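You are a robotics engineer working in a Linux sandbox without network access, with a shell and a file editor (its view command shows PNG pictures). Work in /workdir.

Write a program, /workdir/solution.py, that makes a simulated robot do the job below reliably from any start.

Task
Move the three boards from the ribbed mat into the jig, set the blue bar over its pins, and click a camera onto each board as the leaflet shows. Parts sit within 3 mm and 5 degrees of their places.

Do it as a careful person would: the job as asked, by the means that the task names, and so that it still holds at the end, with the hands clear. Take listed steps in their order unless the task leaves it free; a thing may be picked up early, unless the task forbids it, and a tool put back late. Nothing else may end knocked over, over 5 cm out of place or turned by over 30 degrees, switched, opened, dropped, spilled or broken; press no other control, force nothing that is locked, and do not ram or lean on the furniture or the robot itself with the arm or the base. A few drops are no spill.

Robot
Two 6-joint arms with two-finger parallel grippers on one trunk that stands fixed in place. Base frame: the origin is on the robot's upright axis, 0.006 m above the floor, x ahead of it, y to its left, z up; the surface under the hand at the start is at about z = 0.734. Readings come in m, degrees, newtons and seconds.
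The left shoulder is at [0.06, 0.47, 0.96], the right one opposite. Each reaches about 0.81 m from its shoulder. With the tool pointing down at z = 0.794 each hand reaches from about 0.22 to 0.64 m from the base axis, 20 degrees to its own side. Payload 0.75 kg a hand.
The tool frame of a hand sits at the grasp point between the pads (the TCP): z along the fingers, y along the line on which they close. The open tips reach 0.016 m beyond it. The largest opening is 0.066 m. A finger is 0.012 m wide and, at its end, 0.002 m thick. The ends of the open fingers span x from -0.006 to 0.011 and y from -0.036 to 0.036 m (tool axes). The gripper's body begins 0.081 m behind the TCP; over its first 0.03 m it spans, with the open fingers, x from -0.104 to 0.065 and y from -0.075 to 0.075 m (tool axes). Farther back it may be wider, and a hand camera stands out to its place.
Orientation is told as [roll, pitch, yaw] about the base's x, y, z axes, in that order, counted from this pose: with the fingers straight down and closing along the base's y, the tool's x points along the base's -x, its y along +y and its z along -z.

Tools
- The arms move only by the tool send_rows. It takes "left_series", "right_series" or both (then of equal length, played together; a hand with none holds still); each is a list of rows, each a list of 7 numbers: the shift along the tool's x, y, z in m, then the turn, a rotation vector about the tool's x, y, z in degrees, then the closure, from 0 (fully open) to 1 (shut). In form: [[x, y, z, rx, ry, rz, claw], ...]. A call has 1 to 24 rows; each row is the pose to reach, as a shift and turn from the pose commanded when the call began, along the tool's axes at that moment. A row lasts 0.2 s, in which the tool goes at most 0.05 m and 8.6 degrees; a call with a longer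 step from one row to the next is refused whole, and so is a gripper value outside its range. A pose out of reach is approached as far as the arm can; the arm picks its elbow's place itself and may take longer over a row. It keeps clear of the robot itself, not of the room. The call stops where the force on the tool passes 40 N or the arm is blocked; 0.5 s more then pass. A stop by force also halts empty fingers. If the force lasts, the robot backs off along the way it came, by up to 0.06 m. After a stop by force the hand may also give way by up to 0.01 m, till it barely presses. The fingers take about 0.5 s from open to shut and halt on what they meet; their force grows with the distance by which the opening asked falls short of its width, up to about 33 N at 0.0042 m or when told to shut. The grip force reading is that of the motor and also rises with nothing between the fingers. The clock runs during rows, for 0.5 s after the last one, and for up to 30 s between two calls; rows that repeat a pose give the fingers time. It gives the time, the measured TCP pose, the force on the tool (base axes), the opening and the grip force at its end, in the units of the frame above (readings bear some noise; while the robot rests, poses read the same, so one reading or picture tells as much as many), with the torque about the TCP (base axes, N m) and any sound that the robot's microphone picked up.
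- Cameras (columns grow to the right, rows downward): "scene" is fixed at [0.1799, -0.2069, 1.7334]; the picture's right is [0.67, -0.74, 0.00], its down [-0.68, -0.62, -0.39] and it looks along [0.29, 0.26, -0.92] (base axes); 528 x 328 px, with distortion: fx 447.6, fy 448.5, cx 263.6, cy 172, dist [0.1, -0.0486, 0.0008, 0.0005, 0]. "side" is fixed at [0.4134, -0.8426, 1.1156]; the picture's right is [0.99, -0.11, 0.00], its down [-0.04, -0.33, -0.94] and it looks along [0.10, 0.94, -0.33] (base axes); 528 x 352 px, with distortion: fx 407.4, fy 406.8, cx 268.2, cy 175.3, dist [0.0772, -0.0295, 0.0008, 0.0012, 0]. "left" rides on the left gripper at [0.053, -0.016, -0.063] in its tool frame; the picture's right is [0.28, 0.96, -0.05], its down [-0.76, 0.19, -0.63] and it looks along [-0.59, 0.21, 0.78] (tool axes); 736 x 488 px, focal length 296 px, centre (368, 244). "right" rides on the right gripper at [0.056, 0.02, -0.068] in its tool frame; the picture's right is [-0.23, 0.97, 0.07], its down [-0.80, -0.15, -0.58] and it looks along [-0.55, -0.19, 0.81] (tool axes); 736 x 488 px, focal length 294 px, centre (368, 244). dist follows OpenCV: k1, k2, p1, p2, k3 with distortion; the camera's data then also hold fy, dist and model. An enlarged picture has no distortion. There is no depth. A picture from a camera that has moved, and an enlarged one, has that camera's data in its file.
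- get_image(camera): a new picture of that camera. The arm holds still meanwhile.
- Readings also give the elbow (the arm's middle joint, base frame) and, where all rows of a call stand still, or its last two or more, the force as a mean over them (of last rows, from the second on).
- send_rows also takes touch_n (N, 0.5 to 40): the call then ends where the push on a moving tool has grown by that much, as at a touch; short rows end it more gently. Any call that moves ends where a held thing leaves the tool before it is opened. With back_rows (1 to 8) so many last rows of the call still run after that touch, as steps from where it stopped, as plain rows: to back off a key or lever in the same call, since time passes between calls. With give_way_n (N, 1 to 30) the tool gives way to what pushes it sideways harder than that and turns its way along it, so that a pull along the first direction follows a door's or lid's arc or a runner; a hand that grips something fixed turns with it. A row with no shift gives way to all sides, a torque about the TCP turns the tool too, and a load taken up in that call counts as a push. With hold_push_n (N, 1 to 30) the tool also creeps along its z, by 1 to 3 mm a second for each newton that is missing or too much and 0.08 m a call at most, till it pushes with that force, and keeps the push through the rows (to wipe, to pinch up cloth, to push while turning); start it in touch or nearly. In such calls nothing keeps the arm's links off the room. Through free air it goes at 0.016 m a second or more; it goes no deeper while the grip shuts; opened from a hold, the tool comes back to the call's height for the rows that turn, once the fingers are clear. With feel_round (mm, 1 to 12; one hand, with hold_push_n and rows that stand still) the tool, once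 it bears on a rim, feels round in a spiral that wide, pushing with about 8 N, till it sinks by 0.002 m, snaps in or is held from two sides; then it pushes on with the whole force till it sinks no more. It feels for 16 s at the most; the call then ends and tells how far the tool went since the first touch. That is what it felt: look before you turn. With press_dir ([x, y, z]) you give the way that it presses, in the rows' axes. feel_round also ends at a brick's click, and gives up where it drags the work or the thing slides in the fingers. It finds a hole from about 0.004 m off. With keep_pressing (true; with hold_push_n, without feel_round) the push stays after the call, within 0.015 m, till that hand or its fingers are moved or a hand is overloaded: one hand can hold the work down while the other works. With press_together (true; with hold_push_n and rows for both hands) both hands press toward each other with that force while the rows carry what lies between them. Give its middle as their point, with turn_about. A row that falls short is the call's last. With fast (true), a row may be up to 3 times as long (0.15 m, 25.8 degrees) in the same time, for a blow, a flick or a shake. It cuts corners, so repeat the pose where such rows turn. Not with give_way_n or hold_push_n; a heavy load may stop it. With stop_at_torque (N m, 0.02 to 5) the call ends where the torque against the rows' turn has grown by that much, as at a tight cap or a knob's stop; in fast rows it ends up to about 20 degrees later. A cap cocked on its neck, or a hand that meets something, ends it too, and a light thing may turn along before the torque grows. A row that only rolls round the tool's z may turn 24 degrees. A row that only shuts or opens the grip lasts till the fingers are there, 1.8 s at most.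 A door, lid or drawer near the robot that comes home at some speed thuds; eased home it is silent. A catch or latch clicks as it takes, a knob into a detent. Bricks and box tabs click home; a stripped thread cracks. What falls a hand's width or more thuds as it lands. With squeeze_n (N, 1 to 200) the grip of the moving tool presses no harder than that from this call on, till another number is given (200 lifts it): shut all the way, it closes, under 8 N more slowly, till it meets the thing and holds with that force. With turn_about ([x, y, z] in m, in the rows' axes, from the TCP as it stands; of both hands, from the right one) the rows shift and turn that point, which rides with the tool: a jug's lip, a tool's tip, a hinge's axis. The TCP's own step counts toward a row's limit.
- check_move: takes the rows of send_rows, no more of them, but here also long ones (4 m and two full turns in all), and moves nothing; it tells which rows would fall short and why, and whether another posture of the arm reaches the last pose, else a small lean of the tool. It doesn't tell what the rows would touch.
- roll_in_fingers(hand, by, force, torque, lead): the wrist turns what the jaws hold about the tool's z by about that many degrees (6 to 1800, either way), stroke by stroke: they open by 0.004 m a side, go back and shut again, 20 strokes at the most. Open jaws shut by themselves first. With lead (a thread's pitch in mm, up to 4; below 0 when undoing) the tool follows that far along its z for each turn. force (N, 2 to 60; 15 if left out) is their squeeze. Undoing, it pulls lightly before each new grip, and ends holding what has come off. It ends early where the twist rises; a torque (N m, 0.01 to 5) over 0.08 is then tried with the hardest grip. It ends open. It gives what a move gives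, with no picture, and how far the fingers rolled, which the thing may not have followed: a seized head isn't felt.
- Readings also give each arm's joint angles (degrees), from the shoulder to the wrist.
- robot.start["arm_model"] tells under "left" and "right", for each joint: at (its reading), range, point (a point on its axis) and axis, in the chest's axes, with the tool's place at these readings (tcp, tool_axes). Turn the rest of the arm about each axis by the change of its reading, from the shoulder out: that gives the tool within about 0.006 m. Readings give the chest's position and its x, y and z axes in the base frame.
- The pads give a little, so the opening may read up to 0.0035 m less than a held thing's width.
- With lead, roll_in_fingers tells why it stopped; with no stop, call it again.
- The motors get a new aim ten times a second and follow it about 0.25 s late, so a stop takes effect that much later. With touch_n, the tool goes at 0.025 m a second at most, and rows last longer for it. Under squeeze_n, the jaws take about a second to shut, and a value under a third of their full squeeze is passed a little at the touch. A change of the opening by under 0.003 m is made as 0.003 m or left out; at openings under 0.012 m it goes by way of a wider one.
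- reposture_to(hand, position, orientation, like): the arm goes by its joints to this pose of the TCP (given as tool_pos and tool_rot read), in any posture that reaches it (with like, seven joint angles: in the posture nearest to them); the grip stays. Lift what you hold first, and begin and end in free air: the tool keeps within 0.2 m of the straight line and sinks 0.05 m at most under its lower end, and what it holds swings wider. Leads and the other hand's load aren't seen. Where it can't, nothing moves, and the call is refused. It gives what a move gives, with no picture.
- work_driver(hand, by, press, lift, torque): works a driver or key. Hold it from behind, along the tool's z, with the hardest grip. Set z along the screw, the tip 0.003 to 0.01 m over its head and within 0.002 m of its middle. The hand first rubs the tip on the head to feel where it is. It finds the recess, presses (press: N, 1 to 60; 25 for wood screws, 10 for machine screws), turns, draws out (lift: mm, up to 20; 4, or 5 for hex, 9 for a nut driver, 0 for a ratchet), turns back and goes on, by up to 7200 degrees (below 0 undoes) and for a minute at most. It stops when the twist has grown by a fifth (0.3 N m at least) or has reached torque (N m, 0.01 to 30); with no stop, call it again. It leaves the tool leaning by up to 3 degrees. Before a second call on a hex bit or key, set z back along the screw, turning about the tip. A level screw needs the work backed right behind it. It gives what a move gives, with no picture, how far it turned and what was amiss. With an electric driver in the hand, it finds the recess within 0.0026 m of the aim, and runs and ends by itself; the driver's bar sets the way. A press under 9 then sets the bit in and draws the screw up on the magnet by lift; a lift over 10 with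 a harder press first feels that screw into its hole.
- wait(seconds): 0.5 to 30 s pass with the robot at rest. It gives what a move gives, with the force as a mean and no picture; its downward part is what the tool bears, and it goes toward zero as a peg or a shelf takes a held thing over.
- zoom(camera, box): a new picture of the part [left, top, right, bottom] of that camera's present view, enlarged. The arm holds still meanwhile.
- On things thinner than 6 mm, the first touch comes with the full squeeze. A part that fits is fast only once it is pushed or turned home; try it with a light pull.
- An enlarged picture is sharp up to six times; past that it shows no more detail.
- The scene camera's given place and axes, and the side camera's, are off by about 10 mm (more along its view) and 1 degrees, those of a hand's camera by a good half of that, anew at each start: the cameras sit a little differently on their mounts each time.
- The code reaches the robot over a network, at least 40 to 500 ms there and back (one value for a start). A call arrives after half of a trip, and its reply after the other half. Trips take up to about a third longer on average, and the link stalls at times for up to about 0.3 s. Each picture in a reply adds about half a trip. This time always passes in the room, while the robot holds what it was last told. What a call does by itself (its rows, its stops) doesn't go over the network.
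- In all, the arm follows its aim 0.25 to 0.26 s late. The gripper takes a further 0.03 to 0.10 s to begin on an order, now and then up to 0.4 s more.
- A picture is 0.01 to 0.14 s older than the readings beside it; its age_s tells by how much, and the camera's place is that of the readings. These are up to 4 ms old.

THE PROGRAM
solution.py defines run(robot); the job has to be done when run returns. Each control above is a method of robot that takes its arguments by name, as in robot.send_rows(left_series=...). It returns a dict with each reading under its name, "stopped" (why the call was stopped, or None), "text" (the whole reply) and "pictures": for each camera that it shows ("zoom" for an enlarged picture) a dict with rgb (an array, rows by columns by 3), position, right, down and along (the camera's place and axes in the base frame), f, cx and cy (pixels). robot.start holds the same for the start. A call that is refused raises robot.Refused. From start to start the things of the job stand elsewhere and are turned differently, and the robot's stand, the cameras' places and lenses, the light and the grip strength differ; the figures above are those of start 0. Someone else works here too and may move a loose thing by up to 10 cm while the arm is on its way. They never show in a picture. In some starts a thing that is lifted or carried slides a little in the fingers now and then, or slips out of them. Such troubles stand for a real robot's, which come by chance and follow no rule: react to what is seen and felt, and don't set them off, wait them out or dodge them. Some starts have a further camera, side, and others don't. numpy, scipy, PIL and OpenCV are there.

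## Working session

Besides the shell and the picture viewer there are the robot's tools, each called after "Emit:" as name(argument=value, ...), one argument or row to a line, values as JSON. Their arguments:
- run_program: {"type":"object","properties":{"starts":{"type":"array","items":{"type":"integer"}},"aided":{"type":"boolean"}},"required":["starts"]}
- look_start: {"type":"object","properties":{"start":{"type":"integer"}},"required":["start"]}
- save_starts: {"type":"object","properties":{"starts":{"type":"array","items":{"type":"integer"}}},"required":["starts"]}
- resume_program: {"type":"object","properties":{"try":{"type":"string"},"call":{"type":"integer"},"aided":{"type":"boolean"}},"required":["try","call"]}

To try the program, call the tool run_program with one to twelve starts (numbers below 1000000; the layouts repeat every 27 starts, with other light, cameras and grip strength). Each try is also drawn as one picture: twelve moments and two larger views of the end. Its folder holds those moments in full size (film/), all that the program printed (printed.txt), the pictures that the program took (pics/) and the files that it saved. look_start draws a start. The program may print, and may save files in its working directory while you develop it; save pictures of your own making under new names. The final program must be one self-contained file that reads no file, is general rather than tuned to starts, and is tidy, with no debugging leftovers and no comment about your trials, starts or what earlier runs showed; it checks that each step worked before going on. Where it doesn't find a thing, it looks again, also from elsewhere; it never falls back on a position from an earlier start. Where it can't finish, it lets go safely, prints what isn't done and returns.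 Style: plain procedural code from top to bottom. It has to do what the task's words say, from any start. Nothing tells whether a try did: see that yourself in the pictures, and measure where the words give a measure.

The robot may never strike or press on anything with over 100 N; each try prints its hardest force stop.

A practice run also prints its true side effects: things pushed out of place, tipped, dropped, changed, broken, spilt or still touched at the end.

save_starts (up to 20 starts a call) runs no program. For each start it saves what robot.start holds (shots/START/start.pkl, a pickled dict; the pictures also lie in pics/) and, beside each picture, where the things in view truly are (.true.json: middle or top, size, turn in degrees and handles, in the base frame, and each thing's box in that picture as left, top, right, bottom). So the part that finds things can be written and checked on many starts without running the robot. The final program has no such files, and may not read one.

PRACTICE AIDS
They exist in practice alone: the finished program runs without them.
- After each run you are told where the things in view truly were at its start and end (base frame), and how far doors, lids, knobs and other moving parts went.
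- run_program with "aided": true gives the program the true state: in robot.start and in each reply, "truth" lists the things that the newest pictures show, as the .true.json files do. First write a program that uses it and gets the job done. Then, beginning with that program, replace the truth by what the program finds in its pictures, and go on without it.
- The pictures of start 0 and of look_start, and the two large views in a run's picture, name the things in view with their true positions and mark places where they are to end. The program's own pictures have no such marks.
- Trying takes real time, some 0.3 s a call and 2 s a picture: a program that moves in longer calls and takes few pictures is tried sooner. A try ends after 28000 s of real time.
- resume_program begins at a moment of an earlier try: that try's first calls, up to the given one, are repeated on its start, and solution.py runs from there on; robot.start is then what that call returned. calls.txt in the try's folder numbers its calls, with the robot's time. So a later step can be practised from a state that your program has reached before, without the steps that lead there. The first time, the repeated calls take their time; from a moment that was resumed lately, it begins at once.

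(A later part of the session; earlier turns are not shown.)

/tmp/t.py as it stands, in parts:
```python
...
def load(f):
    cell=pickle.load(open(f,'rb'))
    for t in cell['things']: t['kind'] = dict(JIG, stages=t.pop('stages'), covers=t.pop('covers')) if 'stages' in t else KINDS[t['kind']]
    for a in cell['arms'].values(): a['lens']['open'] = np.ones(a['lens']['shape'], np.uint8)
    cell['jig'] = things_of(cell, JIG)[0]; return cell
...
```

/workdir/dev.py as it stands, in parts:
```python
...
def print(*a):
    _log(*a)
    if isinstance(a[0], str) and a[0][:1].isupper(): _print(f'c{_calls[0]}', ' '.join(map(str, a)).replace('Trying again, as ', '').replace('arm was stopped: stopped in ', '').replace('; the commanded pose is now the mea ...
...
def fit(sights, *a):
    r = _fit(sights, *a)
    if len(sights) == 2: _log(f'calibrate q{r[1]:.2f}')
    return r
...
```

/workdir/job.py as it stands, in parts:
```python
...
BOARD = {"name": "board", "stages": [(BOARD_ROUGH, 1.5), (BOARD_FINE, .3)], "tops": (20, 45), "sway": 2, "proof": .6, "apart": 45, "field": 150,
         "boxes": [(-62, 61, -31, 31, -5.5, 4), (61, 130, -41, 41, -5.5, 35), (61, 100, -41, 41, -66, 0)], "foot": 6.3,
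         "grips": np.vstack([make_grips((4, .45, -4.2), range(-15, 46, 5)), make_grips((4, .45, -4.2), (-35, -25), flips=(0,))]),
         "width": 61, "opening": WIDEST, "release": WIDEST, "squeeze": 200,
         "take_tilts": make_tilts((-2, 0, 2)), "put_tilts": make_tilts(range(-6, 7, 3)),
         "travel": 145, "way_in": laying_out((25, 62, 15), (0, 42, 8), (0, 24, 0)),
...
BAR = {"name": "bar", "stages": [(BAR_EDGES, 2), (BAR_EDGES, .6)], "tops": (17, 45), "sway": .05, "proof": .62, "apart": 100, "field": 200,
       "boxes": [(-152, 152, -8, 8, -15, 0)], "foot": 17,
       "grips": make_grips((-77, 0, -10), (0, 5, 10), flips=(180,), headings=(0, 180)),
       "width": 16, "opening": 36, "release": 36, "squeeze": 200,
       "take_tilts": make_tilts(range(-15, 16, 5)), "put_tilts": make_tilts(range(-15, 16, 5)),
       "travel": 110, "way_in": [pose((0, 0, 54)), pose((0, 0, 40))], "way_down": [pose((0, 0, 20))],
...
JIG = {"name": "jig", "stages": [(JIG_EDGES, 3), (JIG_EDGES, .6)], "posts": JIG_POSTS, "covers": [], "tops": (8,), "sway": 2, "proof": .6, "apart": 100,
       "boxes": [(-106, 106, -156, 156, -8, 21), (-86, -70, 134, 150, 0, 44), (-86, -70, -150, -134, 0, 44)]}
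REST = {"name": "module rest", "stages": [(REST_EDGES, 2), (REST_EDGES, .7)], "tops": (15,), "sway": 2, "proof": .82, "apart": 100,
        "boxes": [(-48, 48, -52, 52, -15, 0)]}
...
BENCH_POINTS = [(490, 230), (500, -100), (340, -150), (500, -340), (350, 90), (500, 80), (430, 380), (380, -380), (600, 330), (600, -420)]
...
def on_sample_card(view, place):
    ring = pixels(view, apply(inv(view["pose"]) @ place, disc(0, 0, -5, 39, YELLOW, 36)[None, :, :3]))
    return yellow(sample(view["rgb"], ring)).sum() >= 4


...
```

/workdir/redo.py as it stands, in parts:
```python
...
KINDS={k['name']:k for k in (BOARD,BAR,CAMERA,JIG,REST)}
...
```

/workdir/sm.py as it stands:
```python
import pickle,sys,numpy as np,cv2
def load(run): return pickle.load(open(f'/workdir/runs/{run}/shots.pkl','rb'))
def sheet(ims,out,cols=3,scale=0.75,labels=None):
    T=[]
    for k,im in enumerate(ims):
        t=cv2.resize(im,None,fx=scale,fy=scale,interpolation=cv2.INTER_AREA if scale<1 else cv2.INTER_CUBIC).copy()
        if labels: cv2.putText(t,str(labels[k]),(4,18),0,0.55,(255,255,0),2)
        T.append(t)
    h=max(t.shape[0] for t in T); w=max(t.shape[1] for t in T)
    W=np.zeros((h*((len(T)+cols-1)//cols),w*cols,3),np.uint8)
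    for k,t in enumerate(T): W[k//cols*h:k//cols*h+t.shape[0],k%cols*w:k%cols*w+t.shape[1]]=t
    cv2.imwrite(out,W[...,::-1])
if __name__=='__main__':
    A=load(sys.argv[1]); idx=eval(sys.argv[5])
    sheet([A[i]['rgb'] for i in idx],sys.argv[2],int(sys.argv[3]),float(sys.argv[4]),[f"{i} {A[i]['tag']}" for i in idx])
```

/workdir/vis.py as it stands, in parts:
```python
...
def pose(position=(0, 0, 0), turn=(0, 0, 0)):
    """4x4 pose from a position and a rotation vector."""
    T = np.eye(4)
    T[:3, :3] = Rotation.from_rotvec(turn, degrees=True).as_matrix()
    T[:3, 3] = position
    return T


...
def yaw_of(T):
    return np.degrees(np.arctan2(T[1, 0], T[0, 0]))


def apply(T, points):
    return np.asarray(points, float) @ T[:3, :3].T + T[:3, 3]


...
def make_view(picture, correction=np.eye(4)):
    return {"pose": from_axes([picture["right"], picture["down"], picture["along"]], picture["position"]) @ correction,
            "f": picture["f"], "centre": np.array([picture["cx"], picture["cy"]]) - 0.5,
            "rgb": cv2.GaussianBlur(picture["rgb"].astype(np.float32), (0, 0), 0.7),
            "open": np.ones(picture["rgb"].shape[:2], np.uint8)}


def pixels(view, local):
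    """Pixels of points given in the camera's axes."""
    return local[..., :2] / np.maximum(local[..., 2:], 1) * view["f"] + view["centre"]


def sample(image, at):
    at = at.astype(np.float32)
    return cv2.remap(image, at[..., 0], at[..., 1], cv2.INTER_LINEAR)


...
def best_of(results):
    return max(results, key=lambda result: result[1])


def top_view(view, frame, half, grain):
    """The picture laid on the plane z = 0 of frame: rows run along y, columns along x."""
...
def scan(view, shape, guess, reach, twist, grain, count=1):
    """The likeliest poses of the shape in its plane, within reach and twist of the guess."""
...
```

```bash
cd /workdir && sed -n 400,780p job.py
```

```text
def holds(arm, thing):
    return abs(arm["width"] - thing["kind"]["width"] + 1) < 3.5


def squared(grip):
    """The grip once the fingers have centred the thing and turned it square to themselves."""
    held = inv(grip)
    return inv(pose(held[:3, 3] * (1, 0, 1), np.degrees(np.cross(held[:3, 1], (0, np.sign(held[1, 1]), 0)))) @ pose(turn=turn_of(held)))


def check_hold(arm, thing):
    """Measures how the thing has slid or turned between the fingers, as far as they don't hide it."""
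    if not holds(arm, thing):
        raise Mishap(f"the {thing['kind']['name']} is not in the fingers")
    view, edges, along = blank_view(arm), thing["kind"]["stages"][-1][0], thing["grip"][0, 3]
    for _ in range(2):
        guesses = [arm["hand"] @ pose(turn=(0, turn, 0)) @ inv(squared(thing["grip"])) for turn in sorted(range(-28, 29, 7), key=abs)]
        thing["place"] = guesses[0]
        if count_shown(view, guesses[0], edges) >= 45:
            locate(arm, thing, (5, 1.2), 2, guesses=guesses)
        if count_shown(view, thing["place"], edges[abs(edges[:, 4]) > 0.7]) < 6:
            thing["place"] = thing["place"] @ pose(((inv(thing["place"]) @ arm["hand"])[0, 3] - along, 0, 0))
        thing["grip"] = inv(thing["place"]) @ arm["hand"]
        if offset_between(guesses[0], thing["place"])[1] < 5:
            break


def turn_over(cell, arm, bar):
    """Gives a fallen bar a quarter turn in the air, where the other hand takes it from above."""
    taker, (kind, turn) = cell["arms"][OTHER[arm["side"]]], bar["kind"]["righted"]
    giving = inv(turn) @ bar["grip"]
    grip = next(grip for grip in kind["grips"] if grip[0, 3] * giving[0, 3] < 0)
    meeting = pose((400, 0, cell["bench"] + 170), (0, 0, 90 + 90 * np.sign(giving[1, 2] * SHOULDERS[arm["side"]][1])))
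    carry(cell, arm, bar, meeting @ inv(turn))
    check_hold(arm, bar)
    held = dict(bar)
    bar.update(kind=kind, place=bar["place"] @ turn)
    try:
        grasp(cell, taker, bar, grip)
    except Mishap:
        bar.update(held)
        set_opening(taker, WIDEST)
        glide(taker, raised(taker["hand"], 70))
        raise
    set_opening(arm, kind["release"])
    glide(arm, arm["hand"] @ pose((0, 0, -70)))


def carry(cell, arm, thing, goal):
    kind, grip = thing["kind"], thing["grip"]
    travel(cell, arm, aloft(cell, goal @ grip, kind["travel"]), kind["travel"], [apply(inv(grip), outline_points(kind))])


def let_go(arm, thing):
    """Beside a snapped camera the fingers have little room and would lift its board, so they first slide out backwards."""
    bear_down(arm, 0)
    grip = thing.pop("grip")
    thing.update(place=arm["hand"] @ inv(grip), misses=0)
    if snapped(arm):
        loosen(arm)
        for back in (9, 12, 15):
            if (grip - inv(thing["place"]) @ arm["hand"])[0, 3] < 6:
                glide(arm, thing["place"] @ pose((-back, 0, -3)) @ grip)
    else:
        set_opening(arm, thing["kind"]["release"])
    glide(arm, raised(arm["hand"], 30))


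def set_down(cell, arm, thing, spot):
    way = thing["kind"]["way_down"]
    carry(cell, arm, thing, spot @ way[0])
    glide(arm, *(spot @ step @ thing["grip"] for step in way))
    if not lower(arm, 40, 5):
        raise Mishap("the bench was not felt")
    let_go(arm, thing)
    thing["relays"] = thing.get("relays", 0) + 1


def snapped(arm):
    return "snap" in arm["heard"]


def seat_offset(arm, thing, jig, seat, reach):
    """How the thing lies to its seat, both seen from where the hand stands."""
    if "grip" in thing:
        check_hold(arm, thing)
    else:
        locate(arm, thing, reach)
    locate(arm, jig, reach, 2 + reach / 5, thing)
    return inv(jig["place"] @ seat) @ thing["place"]


def on_seat(cell, arm, thing, seat):
    """Tells whether the thing is seen to lie on its seat by itself."""
    thing["place"] = cell["jig"]["place"] @ seat
    set_opening(arm, WIDEST)
    try:
        offset = seat_offset(arm, thing, cell["jig"], seat, 16)
    except Mishap:
        return False
    return norm(offset[:2, 3]) < 2.5 and offset[2, 3] < min(thing["kind"]["proud"] + 0.8, 3) and norm(turn_of(offset)) < 4


def check_seat(cell, arm, thing, seat):
    if not on_seat(cell, arm, thing, seat):
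        raise Mishap(f"the {thing['kind']['name']} is not seen on its seat")


def sink(arm, goal):
    """Lowers the hand toward the goal as far as it gets, in steps so short that it hardly veers where it is held up."""
    gap = np.inf
    while gap > 11 and (arm["hand"] - goal)[2, 3] < gap - 4:
        gap = (arm["hand"] - goal)[2, 3]
        nudge(arm, raised(goal, gap - 8 if gap > 11 else 0), free=False)


def press_home(arm, thing, jig, seat, aim, vigour):
    """Presses the held thing down at the aim; tells whether it is seen to touch its seat."""
    kind, hand = thing["kind"], plumb(arm, jig["place"], raised(aim, -0.5) @ thing["grip"])
    for force, radius in kind["seating"]:
        sink(arm, hand)
        bear_down(arm, vigour * force)
        if radius:
            rattle(arm, vigour * radius)
        offset = seat_offset(arm, thing, jig, seat, 3)
        lowest = apply(offset, corners_of(kind["boxes"][0]) * (.8, .8, 0))[:, 2].min()
        *aside, turned = np.divide([*offset[:2, 3], yaw_of(offset)], kind["slack"])
        if snapped(arm) or lowest < kind["proud"] and max(norm(aside), abs(turned)) < vigour:
            return True
    return False


def click(arm, forces):
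    """Presses harder and harder till a camera's plug is heard to snap in."""
    for force in forces:
        if not snapped(arm):
            bear_down(arm, force)


def tamp(cell, arm, camera):
    """Presses a camera that lies on its socket home with the shut fingers, from where the arm can press best."""
    grip = ON_LENS[np.argmin(awkwardness(ON_LENS) + strain(cell, arm["side"], camera, camera["place"], ON_LENS))]
    approach(cell, arm, camera, grip)
    set_opening(arm, 0)
    touch(arm, plumb(arm, camera["place"], grip))
    click(arm, (5, 10, 15, 20, 26, 32))
    bear_down(arm, 0)
    glide(arm, raised(arm["hand"], 30))
    if not snapped(arm):
        raise Mishap("the camera did not snap in")


def tilted_seat(cell, thing, seat):
    """The seat, tilted where that brings it within the arm's reach."""
    return seat @ eased(cell, thing["side"], thing, cell["jig"]["place"] @ seat, thing["grip"][None], thing["kind"]["way_in"])[1][0]


def lookout(cell, arm, thing, place):
    """Where to carry the thing, near the place, so that it and the fingers leave much of the jig in view."""
    jig, view = cell["jig"], blank_view(arm)
    hide_thing(view, thing)
    shifts, shown = np.array(list(product((0, -40, -80), range(-80, 81, 40), [0]))), []
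    hands = aloft(cell, np.array([pose(shift) @ place @ thing["grip"] for shift in shifts]), thing["kind"]["travel"])
    for camera in hands @ arm["mount"]:
        edges = shape_from(apply(inv(jig["place"]), camera[:3, 3]), jig["kind"]["stages"][0][0], jig["kind"])
        shown.append(count_shown({**view, "pose": camera}, jig["place"], edges))
    merits = np.minimum(shown, 300) - norm(shifts, axis=1) / 2 + 10 * np.minimum(spare_reach(arm["side"], hands), 5)
    return pose(shifts[np.argsort(-merits)[2 * thing.get("misses", 0) % 7]]) @ place


def bring_over(cell, arm, thing, seat):
    """Carries the held thing to just above its seat, unless it all but lies there; gives the seat as the hand can reach it."""
    kind, jig = thing["kind"], cell["jig"]
    if offset_between(jig["place"] @ seat, thing["place"])[0] < 35:
        distance, angle = offset_between(np.eye(4), seat_offset(arm, thing, jig, seat, 32))
        if distance < 9 and angle < 20:
            return tilted_seat(cell, thing, seat)
    carry(cell, arm, thing, lookout(cell, arm, thing, jig["place"] @ tilted_seat(cell, thing, seat) @ kind["way_in"][0]))
    seat_offset(arm, thing, jig, seat, 32 + 10 * thing.get("misses", 0))
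    goal = tilted_seat(cell, thing, seat)
    carry(cell, arm, thing, jig["place"] @ goal @ kind["way_in"][0])
    for steps, reach in (kind["way_in"][:1], 14), (kind["way_in"][1:], 8):
        glide(arm, *(plumb(arm, jig["place"], goal @ step @ thing["grip"]) for step in steps))
        seat_offset(arm, thing, jig, seat, reach)
    return goal


def hover(arm, thing, jig, seat, goal):
    """Brings the held thing to just above the goal, guided by the hand's camera."""
    kind = thing["kind"]
    for height in kind["descent"]:
        close_in(arm, plumb(arm, jig["place"], raised(goal, height) @ thing["grip"]), kind["play"] + (height - kind["descent"][-1]) / 5, 2)
        seat_offset(arm, thing, jig, seat, 2)


def ease_off(arm, thing):
    bear_down(arm, 0)
    glide(arm, raised(arm["hand"], thing["kind"]["descent"][0]))


def land(arm, thing, jig, seat, goal):
    """Sets the held thing on its seat; each time that it misses or sticks, with more vigour and, for the bar, shifted lengthwise."""
    for vigour, probe in (1, 0), (1.2, 1), (1.4, -1), (1.6, 2):
        aim = goal @ pose((probe * thing["kind"]["probing"] * thing["grip"][0, 0], 0, 0))
        hover(arm, thing, jig, seat, aim)
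        if press_home(arm, thing, jig, seat, aim, vigour):
            return
        ease_off(arm, thing)
    raise Mishap(f"the {thing['kind']['name']} does not go home")


def set_in(cell, arm, thing, seat):
    land(arm, thing, cell["jig"], seat, bring_over(cell, arm, thing, seat))
    let_go(arm, thing)


def click_on(cell, arm, camera, seat):
    """Presses the held camera into its socket. Fingers that can't stand square to the board lay it there and press it from above."""
    jig, goal = cell["jig"], bring_over(cell, arm, camera, seat)
    camera["kind"] = CAMERA_ON_BOARD
    if abs(turn_of(goal)[0]) < 5:
        land(arm, camera, jig, seat, goal)
        click(arm, (8, 13, 18))
        if snapped(arm):
            return let_go(arm, camera)
        ease_off(arm, camera)
        seat_offset(arm, camera, jig, seat, 4)
    hover(arm, camera, jig, seat, goal)
    close_in(arm, plumb(arm, jig["place"], raised(goal, 4) @ camera["grip"]), 0.8, 0.6)
    let_go(arm, camera)
    check_seat(cell, arm, camera, seat)
    tamp(cell, arm, camera)


def deliver(cell, arm, thing, way):
    """Takes the held thing along the planned way; tells whether that has put it on its seat."""
    if "seat" in way:
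        (click_on if thing["kind"]["name"] == "camera" else set_in)(cell, arm, thing, way["seat"])
        check_seat(cell, arm, thing, way["seat"])
    elif "spot" in way:
        set_down(cell, arm, thing, way["spot"])
    else:
        turn_over(cell, arm, thing)
    return "seat" in way


def recover(cell, arm, thing):
    """Gets the hand clear after a mishap and looks for the thing if it is lost; gives a list of what there is to go on with."""
    kind = thing["kind"]
    if "grip" in thing and (snapped(arm) or not holds(arm, thing)):
        let_go(arm, thing)
    withdraw(cell, arm, kind["travel"])
    take_aim(arm)
    if "grip" in thing:
        thing.update(place=arm["hand"] @ inv(thing["grip"]), misses=thing.get("misses", 0) + 1)
    if "grip" in thing or snapped(arm):
        return [thing]
    cell["things"] = [other for other in cell["things"] if other is not thing]
    return search(cell, kind, 1, thing["place"], arm["side"])


def bring(cell, kind, seats, chosen=()):
    """Brings the handiest thing of the kind to one of the seats, by way of the bench if no one grip suits both ends.

    Gives the thing, and whether it was seen on its seat: a camera that has snapped in is never taken off again."""
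    upset = False
    for _ in range(TRIES):
        try:
            if upset:
                chosen = recover(cell, arm, thing)
                if snapped(arm):
                    break
            things, upset = chosen or [thing for thing in things_of(cell, kind) if "seat" not in thing], False
            if not things:
                survey(cell, [(kind, len(things_of(cell, kind)) + 1)], BENCH_POINTS, 2 * kind["field"])
                continue
            way, thing = min(((plan(cell, thing, seats), thing) for thing in things), key=lambda pair: pair[0]["cost"])
            arm, upset = use(cell, way["side"]), True
            arm["heard"] = ""
            if way["cost"] > 1e5:
                raise Mishap(f"the {kind['name']} is out of reach")
            if "grip" not in thing:
                grasp(cell, arm, thing, way["grip"])
            seated = deliver(cell, arm, thing, way)
            chosen, upset = [thing], False
            if seated:
                break
        except Mishap as mishap:
            print("Trying again, as", mishap)
    else:
        raise Mishap(f"no {kind['name']} could be put in its place")
    thing["seat"] = way["seat"]
    return thing, not upset


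def settled(jig, thing):
    """The thing, with the very place where it was seen to lie as its seat."""
    seen = inv(jig["place"]) @ thing["place"]
    thing["seat"] = pose((*seen[:2, 3], thing["seat"][2, 3]), (0, 0, yaw_of(seen)))
    return thing


def loaded_jig(boards, bars, detailed):
    """The jig with its seated things, which hide some of its edges and add their own; fine ones only of the detailed boards."""
    edges = [JIG_EDGES] + [moved(BOARD_ROUGH, board["seat"]) for board in boards]
    return {**JIG, "covers": [(thing["seat"], box) for thing in boards + bars for box in thing["kind"]["boxes"]],
            "stages": [(np.vstack(edges + [moved(BAR_EDGES[::3], bar["seat"]) for bar in bars]), 2),
                       (np.vstack(edges + [moved(BOARD_FINE, board["seat"]) for board in detailed]), .6)]}


# ---------------------------------------------------------------- the job


def set_up(cell):
    for arm in cell["arms"].values():
        take_aim(arm)
        park(cell, arm)
    for side, arm in cell["arms"].items():
        if not calibrate(arm) and not any(calibrate(overlook(cell, side, point, 200)) for point in np.array(BENCH_POINTS[:5])):
            raise Mishap(f"the {side} fingers were not made out")
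    if not survey(cell, [(BOARD, 3), (JIG, 1), (BAR, 1), (REST, 1)], BENCH_POINTS, 300):
        raise Mishap("not all things were found")
    cell["jig"] = things_of(cell, JIG)[0]
    cell["bench"] = np.mean([thing["place"][2, 3] - thing["kind"]["tops"][0] for thing in cell["things"]])
    cell["floor"] = (np.eye(4), (-2000, 2000, -2000, 2000, 0, cell["bench"]))
    cell["fixed"] += [cell["floor"], (cell["jig"]["place"], BEHIND_JIG)]
    cell["fixed"] += [(pose((ahead, 0, 0)) @ board["place"], MAT_UNDER_BOARD) for board in things_of(cell, BOARD) for ahead in (0, 60)]


def work(cell, undone):
    jig, boards = cell["jig"], []
    for number, seat in enumerate(IN_SLOT, 1):
        boards.append(settled(jig, bring(cell, BOARD, [seat])[0]))
        jig["kind"] = loaded_jig(boards, [], boards)
        undone.remove(f"board {number}")
    bar = settled(jig, bring(cell, BAR, ON_PINS)[0])
    undone.remove("the bar")
    search(cell, CAMERA, 4, things_of(cell, REST)[0]["place"])
    for number, board in enumerate(boards, 1):
        jig["kind"] = loaded_jig(boards, [bar], [board])
        board["kind"] = {**BOARD, "covers": [(inv(board["seat"]) @ bar["seat"], BAR["boxes"][0])]}
        camera, seen = bring(cell, CAMERA, [board["seat"] @ ON_BOARD])
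        if seen:
            undone.remove(f"camera {number}")
        if not on_seat(cell, cell["arms"][camera["side"]], board, board["seat"]):
            undone.append(f"board {number}")
            bring(cell, BOARD, [board["seat"]], [board])
            undone.pop()


def clear_hands(cell):
    """Puts down what is still held and takes both hands out of the way."""
    for thing in cell["things"]:
        if "grip" in thing:
            spots, cramped = free_spots(cell, thing)
            costs = cramped + strain(cell, thing["side"], thing, spots, thing["grip"], thing["kind"]["way_down"])
            set_down(cell, cell["arms"][thing["side"]], thing, spots[costs.argmin()])
    for arm in cell["arms"].values():
        park(cell, arm)


def run(robot):
    cell = {"arms": {side: make_arm(robot, side) for side in SHOULDERS}, "things": [], "bench": 740.0, "fixed": [PLATFORM]}
    undone = ["board 1", "board 2", "board 3", "the bar", "camera 1", "camera 2", "camera 3"]
    try:
        set_up(cell)
        work(cell, undone)
    except Mishap as mishap:
        print("Giving up, as", mishap)
    try:
        clear_hands(cell)
    except Mishap as mishap:
        print("The hands are not clear, as", mishap)
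    print("Not done: " + ", ".join(undone) if undone else "Done.")
```

```bash
cd /workdir && cat sv.py; echo ----; cat t.py; echo ---; python - <<'E'
import json,glob
for s in range(27):
    f=sorted(glob.glob(f'shots/{s}/pics/*scene*.true.json'))
    if not f: print(s,'none'); continue
    d=json.load(open(f[0]))
    if s==23: print(json.dumps(d)[:1500])
    th=d['things'] if isinstance(d,dict) else d
    print(s,[(t.get('name'),t.get('size')) for t in th if 'rest' in t.get('name','') or 'card' in t.get('name','')])
E
```

```text
"""collect the survey views of all runs that still have pics: surveys.pkl = (run, name, view, things)"""
from redo import *
import json,re,os
S=pickle.load(open('surveys.pkl','rb')) if os.path.exists('surveys.pkl') else []; have={s[0] for s in S}
for d in sorted(glob.glob('runs/0[3-9]*')):
    if d[5:] in have or not os.path.exists(d+'/pics/000_scene.png') or not os.path.exists(d+'/log.txt'): continue
    f=sorted(glob.glob(d+'/state*.pkl'),key=lambda s:int(re.findall(r'\d+',s)[-1]))
    things=[(t['kind'],t['place']) for t in pickle.load(open(f[0],'rb'))['things']] if f else []
    for p in sorted(glob.glob(d+'/pics/0[0-5]?_zoom.json')):
        j=json.load(open(p))
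        if j['f']<360 and j['position'][2]>1.08: S.append((d[5:],p[-13:-10],dict(j,png=open(p[:-4]+'png','rb').read()),things))
pickle.dump(S,open('surveys.pkl','wb')); print(len(S),len({s[0] for s in S}))
----
from redo import *
S=pickle.load(open('surveys.pkl','rb'))
def view(j): return make_view(dict(j,rgb=cv2.imdecode(np.frombuffer(j['png'],np.uint8),1)[...,::-1]))
for run,n,pt,kind in (('065_start23','029',(500,-340),REST),('065_start23','043',(380,-380),REST),('065_start58','012',(490,230),BOARD)):
    v=view([s for s in S if s[:2]==(run,n)][0][2]); shape,grain=kind['stages'][0]; print(run,n)
    for g in scan(v,shape,pose((*pt,740+kind['tops'][0])),300,180,grain*1.5,8):
        p,q=fit([(v,shape)],g,grain*np.array([4,3,2,1.4,1]),(15,15,8,kind['sway'],2,10)); print('  ',g[:3,3],p[:3,3],round(yaw_of(p)),round(q,2))
---
0 [('module rest', [0.096, 0.104, 0.015])]
1 []
2 [('module rest', [0.096, 0.104, 0.015])]
3 [('module rest', [0.096, 0.104, 0.015])]
4 [('module rest', [0.096, 0.104, 0.015])]
5 [('module rest', [0.096, 0.104, 0.015])]
6 [('module rest', [0.096, 0.104, 0.015])]
7 [('module rest', [0.096, 0.104, 0.015])]
8 [('module rest', [0.096, 0.104, 0.015])]
9 [('module rest', [0.096, 0.104, 0.015])]
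10 [('module rest', [0.096, 0.104, 0.015])]
11 [('module rest', [0.096, 0.104, 0.015])]
12 [('module rest', [0.096, 0.104, 0.015])]
13 [('module rest', [0.096, 0.104, 0.015])]
14 [('module rest', [0.096, 0.104, 0.015])]
15 [('module rest', [0.096, 0.104, 0.015])]
16 [('module rest', [0.096, 0.104, 0.015])]
17 []
18 [('module rest', [0.096, 0.104, 0.015])]
19 [('module rest', [0.096, 0.104, 0.015])]
20 [('module rest', [0.096, 0.104, 0.015])]
21 [('module rest', [0.096, 0.104, 0.015])]
22 [('module rest', [0.096, 0.104, 0.015])]
{"time_s": 0.0, "things": [{"name": "terminal board", "centre": [0.619, 0.233, 0.751], "size": [0.061, 0.122, 0.011], "yaw": -133.0, "tilt": 0, "foot_top_z": [0.745, 0.757], "box": [339, 250, 398, 298]}, {"name": "terminal board", "centre": [0.542, 0.173, 0.751], "size": [0.061, 0.122, 0.011], "yaw": 33.0, "tilt": 0, "foot_top_z": [0.745, 0.757], "box": [324, 214, 382, 250]}, {"name": "terminal board", "centre": [0.484, 0.077, 0.751], "size": [0.061, 0.122, 0.011], "yaw": 42.0, "tilt": 0, "foot_top_z": [0.745, 0.757], "box": [293, 174, 350, 215]}, {"name": "hold-down bar", "centre": [0.36, -0.241, 0.74], "size": [0.304, 0.016, 0.017], "yaw": 93.0, "tilt": 0, "foot_top_z": [0.731, 0.748], "box": [159, 81, 275, 122]}, {"name": "scanner camera module", "centre": [0.448, -0.419, 0.749], "size": [0.012, 0.022, 0.005], "yaw": -114.0, "tilt": 0, "foot_top_z": [0.746, 0.751], "box": [127, 103, 136, 113]}, {"name": "scanner camera module", "centre": [0.413, -0.453, 0.749], "size": [0.012, 0.022, 0.005], "yaw": -145.0, "tilt": 0, "foot_top_z": [0.746, 0.751], "box": [119, 89, 126, 93]}, {"name": "scanner camera module", "centre": [0.489, -0.447, 0.749], "size": [0.012, 0.022, 0.005], "yaw": 30.0, "tilt": 0, "foot_top_z": [0.746, 0.751], "box": [109, 116, 118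, 123]}, {"name": "scanner camera module", "centre": [0.458, -0.485, 0.749], "size": [0.012, 0.022, 0.005], "yaw": -142.0, "tilt": 0, "foot_top_z": [0.746, 0.751], "box": [99, 98, 109, 106]}, {"name": "module rest", "centre": [0.455
23 [('module rest', [0.096, 0.104, 0.015])]
24 [('module rest', [0.096, 0.104, 0.015])]
25 [('module rest', [0.096, 0.104, 0.015])]
26 [('module rest', [0.096, 0.104, 0.015])]
```

```bash
cd /workdir && ls runs | tail -30 | tr '\n' ' '; ls keep | tr '\n' ' '; df -h . | tail -1
```

```text
054_start51 055_start51 056_start51 057_start51 058_start11 058_start16 058_start17 058_start18 058_start19 058_start22 058_start30 058_start31 058_start40 058_start9 059_start11 060_start11 061_start11 062_start11 063_start19 064_start19 065_start23 065_start25 065_start55 065_start57 065_start58 065_start59 065_start67 065_start69 065_start78 065_start80 031_start10 031_start13 031_start14 031_start26 032_start13 032_start14 032_start15 032_start24 032_start26 032_start3 035_start12 035_start13 035_start15 035_start20 035_start24 035_start3 035_start6 035_start8 036_start12 037_start12 039_start0 039_start1 039_start15 039_start2 039_start24 039_start4 039_start5 039_start7 040_start12 041_start12 042_start12 043_start12 046_start12 051_start12 052_start29 052_start30 052_start31 052_start35 052_start40 052_start42 052_start51 052_start53 058_start11 058_start16 058_start17 058_start18 058_start19 058_start22 058_start30 058_start31 058_start40 058_start9 059_start11 061_start11 062_start11 063_start19 064_start19 065_start23 065_start25 065_start55 065_start57 065_start58 065_start59 065_start67 065_start69 065_start78 065_start80 s51_rest.pkl tilt /dev/vda        252G   21G   61G  26% /
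```

```bash
cd /workdir && cat redo.py; cat > t.py <<'E'
from redo import *
S=pickle.load(open('surveys.pkl','rb'))
def view(j): return make_view(dict(j,rgb=cv2.imdecode(np.frombuffer(j['png'],np.uint8),1)[...,::-1]))
ims=[]
for run,n,pt,kind in (('065_start23','029',(500,-340),REST),('065_start58','012',(490,230),BOARD)):
    v=view([s for s in S if s[:2]==(run,n)][0][2]); shape,grain=kind['stages'][0]; print(run,n)
    im=np.clip(v['rgb'],0,255).astype(np.uint8)
    for g in scan(v,shape,pose((*pt,740+kind['tops'][0])),300,180,grain*1.5,4):
        p,q=fit([(v,shape)],g,grain*np.array([4,3,2,1.4,1]),(15,15,8,kind['sway'],2,10)); print('  ',g[:3,3],p[:3,3],round(yaw_of(p)),round(q,2))
        for x,y in pixels(v,apply(inv(v['pose'])@g,shape[:,:3])): cv2.circle(im,(int(x),int(y)),1,(255,0,0),-1)
    ims.append(im)
cv2.imwrite('v/a.png',np.hstack(ims)[...,::-1])
E
python t.py
```

```text
"""offline: redo home_in on saved overlays: python redo.py run '(i,j)' cols ; writes v/a.png"""
import sys,pickle,glob
from job import *
from sm import sheet
np.set_printoptions(suppress=True,precision=1)
KINDS={k['name']:k for k in (BOARD,BAR,CAMERA,JIG,REST)}
def draw(view, kind, place):
    shape,reach=kind['stages'][-1]; shape=shape_from(apply(inv(place),view['pose'][:3,3]),shape,kind)
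    im = np.clip(view['rgb'], 0, 255).astype(np.uint8); im[view['open'] == 0] = im[view['open'] == 0] // 2 + np.uint8((40, 0, 0))
    pts, edge, across, found = match_edges(view, shape, place, reach)
    if len(pts):
        at = pixels(view, apply(inv(view['pose']) @ place, pts)); good = found & (abs(((at - edge) * across).sum(1)) < 1.3)
        for (x, y), g in zip(at, good): cv2.circle(im, (int(round(x * 8)), int(round(y * 8))), 10, (0, 255, 0) if g else (255, 0, 255), -1, 16, 3)
    return im
def load(run,i):
    run=sorted(glob.glob(f'keep/*{run}')+glob.glob(f'runs/*{run}'))[0]
    v,kind,guess,reach,twist,leeway,place,share=pickle.load(open(f'{run}/ov/{i}.pkl','rb'))
    v['rgb']=cv2.imdecode(v['rgb'],1).astype(np.float32); v['open']=cv2.imdecode(v['open'],0)
    return v,KINDS[kind] if isinstance(kind,str) else kind,guess,reach,twist,place,share
if __name__=='__main__':
    ims=[];idx=list(eval(sys.argv[2]))
    for i in idx:
        v,kind,guess,reach,twist,place,share=load(sys.argv[1],i)
        p,q=home_in(v,kind,guess,reach,twist); d=inv(guess[0])@p
        print(i,kind['name'],f'q {share:.2f}->{q:.2f}',d[:3,3],turn_of(d),'vs old',(inv(place)@p)[:3,3]); ims.append(draw(v,kind,p))
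    cols=int(sys.argv[3]) if len(sys.argv)>3 else 2
    sheet(ims,'v/a.png',cols,min(1,1600/736/cols),idx)
065_start23 029
   [ 425. -409.  755.] [ 431.3 -410.   755. ] -131 0.38
   [ 656. -424.  755.] [ 659.5 -423.1  752.6] 64 0.52
   [ 455. -277.  755.] [ 453.  -278.6  753.1] -16 0.5
   [ 764. -472.  755.] [ 763.  -472.6  755.9] 68 0.6
065_start58 012
   [514.8 236.8 760. ] [516.3 238.9 758. ] 52 0.85
   [474.2 338.  760. ] [477.5 340.4 749.8] -152 0.67
   [431.5 410.  760. ] [434.3 411.1 756.3] -143 0.3
   [503.5 464.  760. ] [505.2 465.6 756.4] 33 0.32
```

View /workdir/v/a.png

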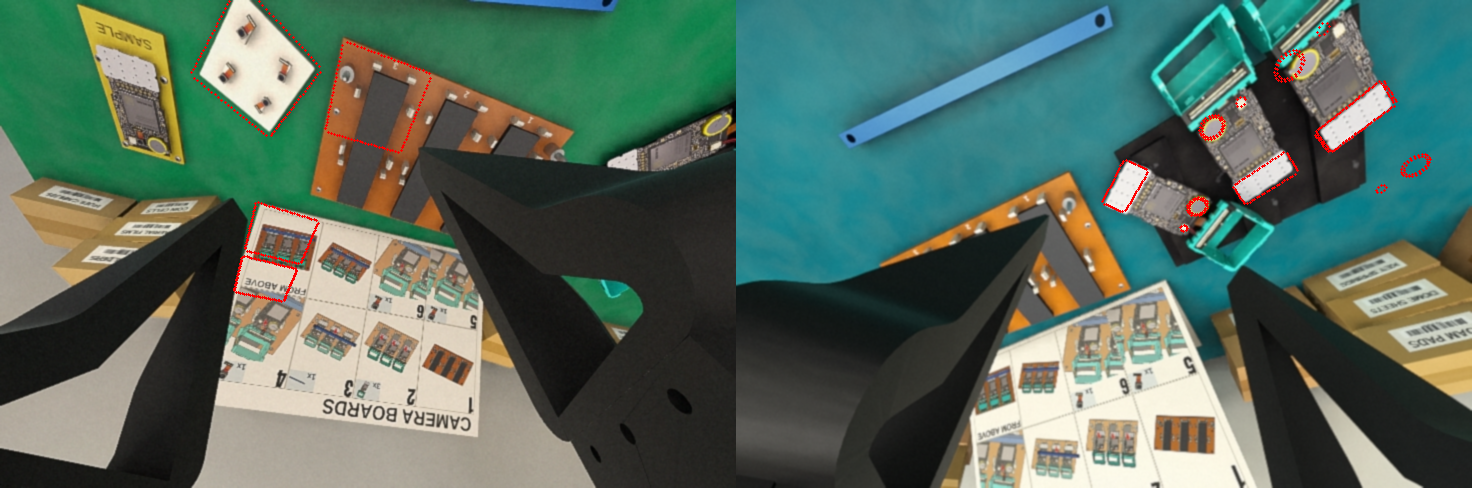

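```bash
cd /workdir && python - <<'E'
import json,glob
d=json.load(open(sorted(glob.glob('shots/4/pics/*scene*.true.json'))[0]))
for t in d['things']: print(t['name'],t['centre'],t['size'],t['yaw'])
E
cat > t.py <<'E'
from redo import *
import json,re,os
S=pickle.load(open('surveys.pkl','rb'))
def view(j): return make_view(dict(j,rgb=cv2.imdecode(np.frombuffer(j['png'],np.uint8),1)[...,::-1]))
def truth(l):
    out={}
    for f in glob.glob(f'shots/{l}/pics/*.true.json'):
        for t in json.load(open(f))['things']: out[t['name'],tuple(t['centre'])]=t
    return list(out.values())
NAMES={'terminal board':BOARD,'module rest':REST,'hold-down bar':BAR}
C=[]; seen=set()
for k,(run,n,j,th) in enumerate(S):
    st=int(run.split('start')[1]); key=(st,tuple(np.round(np.array(j['position'])*20)))
    if key in seen: continue
    seen.add(key)
    v=view(j); T=truth(st%27)
    c=v['pose'][:3,3]; a=v['pose'][:3,2]; pt=c+a*(740-c[2])/a[2]
    pt=min(np.array(BENCH_POINTS),key=lambda p:norm(p-pt[:2]))
    for name,kind in list(NAMES.items())+[('jig',JIG)]:
        ts=[np.array(t['centre'])*1000 for t in T if t['name']==name or name=='jig' and 'jig' in t['name']]
        shape,grain=kind['stages'][0]
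        for r,g in enumerate(scan(v,shape,pose((*pt,740+kind['tops'][0])),300,180,grain*1.5,6 if kind is BOARD else 3)):
            C.append((k,kind['name'],r,g,min([norm(t[:2]-g[:2,3]) for t in ts]+[999])))
pickle.dump(C,open('cands.pkl','wb')); print(len(seen),len(C))
E
time python t.py
```

```text
terminal board [0.461, 0.45, 0.763] [0.061, 0.122, 0.011] 119.0
terminal board [0.493, 0.359, 0.763] [0.061, 0.122, 0.011] 114.0
terminal board [0.524, 0.255, 0.763] [0.061, 0.122, 0.011] -44.0
hold-down bar [0.333, 0.098, 0.752] [0.304, 0.016, 0.017] -89.0
scanner camera module [0.544, -0.205, 0.761] [0.012, 0.022, 0.005] 42.0
scanner camera module [0.53, -0.25, 0.761] [0.012, 0.022, 0.005] -111.0
scanner camera module [0.596, -0.218, 0.761] [0.012, 0.022, 0.005] -117.0
scanner camera module [0.578, -0.261, 0.761] [0.012, 0.022, 0.005] 63.0
134 2010Traceback (most recent call last):
  File "<stdin>", line 3, in <module>
KeyError: 'size'

real	2m27.655s
user	2m26.462s
sys	0m1.378s
```

```bash
cd /workdir && python - <<'E'
import json,glob
d=json.load(open(sorted(glob.glob('shots/4/pics/*scene*.true.json'))[0]))
for t in d['things'][8:]: print({k:v for k,v in t.items() if k!='box'})
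E
cat > t2.py <<'E'
from redo import *
S=pickle.load(open('surveys.pkl','rb')); C=pickle.load(open('cands.pkl','rb'))
def view(j): return make_view(dict(j,rgb=cv2.imdecode(np.frombuffer(j['png'],np.uint8),1)[...,::-1]))
V={k:view(S[k][2]) for k in {c[0] for c in C}}
def old(v,kind,g):
    shape,grain=kind['stages'][0]
    return fit([(v,shape)],g,grain*np.array([4,3,2,1.4,1]),(15,15,8,kind['sway'],2,10))
def loose(v,kind,g):
    shape,grain=kind['stages'][0]
    return fit([(v,shape)],g,grain*np.array([6,4,3,2,1.4,1]),(40,40,30,3*kind['sway'],6,15))
def multi(v,kind,g):
    shape,grain=kind['stages'][0]
    return best_of(fit([(v,shape)],pose(s*(v['pose']-g)[:3,3])@g,grain*np.array([6,4,3,2,1.4,1]),(40,40,30,3*kind['sway'],6,15)) for s in (-.1,0,.1))
def multi2(v,kind,g):
    shape,grain=kind['stages'][0]
    return best_of(fit([(v,shape)],pose(s*(v['pose']-g)[:3,3])@g@pose(turn=(0,0,t)),grain*np.array([6,4,3,2,1.4,1]),(40,40,30,3*kind['sway'],6,15)) for s in (-.1,0,.1) for t in (-8,0,8))
for f in old,loose,multi,multi2:
    print(f.__name__)
    for name in 'board','module rest','bar','jig':
        q=np.array([(f(V[k],KINDS[n],g)[1],d<50) for k,n,r,g,d in C if n==name]); t=q[q[:,1]>0,0]; o=q[q[:,1]==0,0]
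        print('  ',name,len(t),'true >.5,.6,.7',[(t>x).sum().item() for x in(.5,.6,.7,.8)],'other',len(o),[(o>x).sum().item() for x in(.5,.6,.7,.8)])
E
time python t2.py
```

```text
{'name': 'second receipt printer', 'centre': [0.405, 0.322, 0.768], 'moves': 'turns', 'axis': [-0.4, 0.92, 0.0], 'pivot': [0.437, 0.334, 0.764], 'now': -12.9, 'shut_open': [0.0, 40.0]}
{'name': 'first receipt printer', 'centre': [0.376, 0.405, 0.768], 'moves': 'turns', 'axis': [-0.48, 0.88, 0.0], 'pivot': [0.406, 0.42, 0.764], 'now': -12.9, 'shut_open': [0.0, 40.0]}
{'name': 'ribbed foam mat', 'centre': [0.525, 0.366, 0.75], 'size': [0.256, 0.204, 0.014], 'yaw': -78.0, 'tilt': 0, 'foot_top_z': [0.743, 0.757]}
{'name': 'third receipt printer', 'centre': [0.589, 0.323, 0.775], 'moves': 'turns', 'axis': [0.73, -0.69, 0.0], 'pivot': [0.566, 0.3, 0.764], 'now': 0.0, 'shut_open': [0.0, 40.0]}
{'name': 'module rest', 'centre': [0.563, -0.233, 0.751], 'size': [0.096, 0.104, 0.015], 'yaw': -108.0, 'tilt': 0, 'foot_top_z': [0.743, 0.758]}
old
   board 242 true >.5,.6,.7 [201, 174, 154, 119] other 562 [193, 36, 28, 19]
   module rest 39 true >.5,.6,.7 [37, 37, 36, 35] other 363 [161, 62, 24, 5]
   bar 76 true >.5,.6,.7 [72, 70, 68, 65] other 326 [74, 18, 12, 7]
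   jig 0 true >.5,.6,.7 [0, 0, 0, 0] other 402 [78, 71, 65, 43]
loose
   board 242 true >.5,.6,.7 [215, 185, 173, 143] other 562 [265, 50, 32, 20]
   module rest 39 true >.5,.6,.7 [37, 37, 36, 36] other 363 [238, 135, 53, 22]
   bar 76 true >.5,.6,.7 [72, 70, 68, 65] other 326 [93, 23, 12, 7]
   jig 0 true >.5,.6,.7 [0, 0, 0, 0] other 402 [90, 77, 67, 46]
multi
   board 242 true >.5,.6,.7 [216, 185, 173, 149] other 562 [284, 55, 34, 28]
   module rest 39 true >.5,.6,.7 [37, 37, 36, 36] other 363 [274, 164, 63, 25]
   bar 76 true >.5,.6,.7 [73, 70, 68, 65] other 326 [131, 34, 12, 8]
   jig 0 true >.5,.6,.7 [0, 0, 0, 0] other 402 [91, 77, 68, 47]
multi2
   board 242 true >.5,.6,.7 [219, 186, 175, 156] other 562 [303, 62, 38, 29]
   module rest 39 true >.5,.6,.7 [37, 37, 36, 36] other 363 [289, 172, 69, 31]
   bar 76 true >.5,.6,.7 [73, 70, 69, 65] other 326 [139, 38, 12, 8]
   jig 0 true >.5,.6,.7 [0, 0, 0, 0] other 402 [92, 77, 69, 47]
real	2m45.395s
user	2m44.469s
sys	0m0.459s
```

```bash
cd /workdir && python - <<'E'
import json,glob,collections
c=collections.Counter()
for f in glob.glob('shots/*/pics/*.true.json'):
    for t in json.load(open(f))['things']: c[t['name'],tuple(t.get('size',()))]+=1
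print(c)
E
cat > t2.py <<'E'
from redo import *
S=pickle.load(open('surveys.pkl','rb')); C=pickle.load(open('cands.pkl','rb'))
np.set_printoptions(precision=2)
def view(j): return make_view(dict(j,rgb=cv2.imdecode(np.frombuffer(j['png'],np.uint8),1)[...,::-1]))
V={k:view(S[k][2]) for k in {c[0] for c in C}}
def loose(v,kind,g):
    shape,grain=kind['stages'][0]
    return fit([(v,shape)],g,grain*np.array([6,4,3,2,1.4,1]),(40,40,30,3*kind['sway'],6,15))
def col(v,p,pts): return np.median(sample(v['rgb'],pixels(v,apply(inv(v['pose'])@p,np.array(pts,float)[None])))[0],0)
ims=[];J=[]
for k,n,r,g,d in C:
    v=V[k]
    if n=='board' and d>50:
        p,q=loose(v,BOARD,g)
        if q>.66:
            c=col(v,p,[(x,y,-5) for x in range(-40,41,10) for y in (-37,37)]); w=col(v,p,[(x,y,.5) for x in (-55,-45,-35) for y in (-14,0,14)])
            print(S[k][0],round(q,2),c.round(),w.round(),np.array([c[0]/c[1],c[2]/c[1]]),on_sample_card(v,p))
            ims.append(np.uint8(top_view(v,p@pose((0,0,-5)),(130,60),1)[0].clip(0,255)))
    if n=='jig':
        p,q=loose(v,JIG,g)
        if q>.7: c=col(v,p,[(x,y,0) for x in range(-40,81,10) for y in (-140,-46,46,140)]); J.append([c[0]/c[1],c[2]/c[1]])
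print(np.percentile(J,(0,5,10,50,90,100),axis=0).T)
sheet(ims,'v/a.png',6,1,range(len(ims)))
E
time python t2.py
```

```text
Counter({('scanner camera module', (0.012, 0.022, 0.005)): 540, ('terminal board', (0.061, 0.122, 0.011)): 408, ('hold-down bar', (0.304, 0.016, 0.017)): 136, ('third receipt printer', ()): 132, ('second receipt printer', ()): 128, ('ribbed foam mat', (0.256, 0.204, 0.014)): 120, ('module rest', (0.096, 0.104, 0.015)): 120, ('first receipt printer', ()): 116, ('camera leaflet', (0.42, 0.193, 0.265)): 12, ('carton of sim holders', (0.14, 0.105, 0.055)): 12, ('carton of aerial films', (0.14, 0.105, 0.055)): 4})
031_start10 0.83 [237. 196.  43.] [230. 225. 255.] [1.21 0.22] True
031_start10 0.95 [236. 194.  40.] [231. 225. 255.] [1.22 0.21] True
031_start13 0.81 [208. 196.  57.] [208. 224. 229.] [1.06 0.29] True
031_start13 0.92 [ 23. 165.  68.] [208. 224. 229.] [0.14 0.41] True
031_start13 0.83 [198. 184.  49.] [200. 215. 220.] [1.08 0.27] True
031_start26 0.71 [234. 178.  58.] [224. 229. 236.] [1.32 0.32] False
032_start15 0.83 [199. 154.  69.] [193. 196. 215.] [1.3  0.45] False
032_start3 0.74 [ 56. 144. 113.] [254. 254. 254.] [0.39 0.78] False
032_start3 0.77 [112. 143.  94.] [240. 237. 250.] [0.78 0.66] True
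035_start20 0.9 [ 43. 153. 116.] [206. 230. 224.] [0.28 0.76] False
035_start20 0.79 [224. 247.  52.] [251. 255. 255.] [0.91 0.21] True
035_start20 0.76 [218. 239.  48.] [241. 255. 255.] [0.91 0.2 ] True
035_start20 0.82 [212. 231.  44.] [234. 255. 255.] [0.92 0.19] True
035_start8 0.85 [0. 0. 0.] [211. 216. 228.] [nan nan] False
039_start1 0.87 [197. 192.  12.] [203. 218. 232.] [1.03 0.06] True
039_start4 0.81 [146. 142.  67.] [222. 209. 212.] [1.03 0.47] True
039_start7 0.79 [118. 137.  96.] [255. 244. 254.] [0.86 0.7 ] False
052_start30 0.85 [ 61. 132. 118.] [245. 250. 255.] [0.46 0.9 ] False
052_start30 0.8 [130. 160. 102.] [249. 251. 252.] [0.81 0.64] True
052_start31 0.78 [ 92. 128.  88.] [207. 224. 220.] [0.72 0.69] True
052_start31 0.67 [236. 243.  89.] [250. 255. 255.] [0.97 0.37] True
052_start31 0.82 [218. 222.  77.] [232. 250. 240.] [0.98 0.34] True
052_start31 0.74 [148. 144. 100.] [218. 222. 214.] [1.03 0.7 ] True
052_start35 0.88 [0. 0. 0.] [255. 255. 254.] [nan nan] False
058_start18 0.84 [209. 200.  58.] [234. 233. 254.] [1.04 0.29] True
058_start22 0.88 [0. 0. 0.] [206. 233. 248.] [nan nan] False
065_start57 0.76 [112. 140. 107.] [220. 221. 233.] [0.8  0.77] False
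065_start58 0.79 [120. 124.  83.] [244. 223. 213.] [0.97 0.67] False
065_start58 0.85 [251. 192.  40.] [254. 234. 223.] [1.31 0.21] False
065_start59 0.78 [135. 170.  93.] [255. 255. 255.] [0.79 0.54] True
065_start67 0.78 [137. 146.  66.] [250. 228. 238.] [0.94 0.45] True
065_start67 0.85 [227. 160.  44.] [224. 205. 213.] [1.42 0.28] False
065_start69 0.84 [197. 214.  24.] [227. 235. 250.] [0.92 0.11] True
[[1.34 1.39 1.47 1.6  1.82 1.96]
 [0.34 0.41 0.44 0.57 0.7  0.82]]/workdir/t2.py:17: RuntimeWarning: invalid value encountered in scalar divide
  print(S[k][0],round(q,2),c.round(),w.round(),np.array([c[0]/c[1],c[2]/c[1]]),on_sample_card(v,p))

real	0m8.693s
user	0m8.339s
sys	0m0.429s
```

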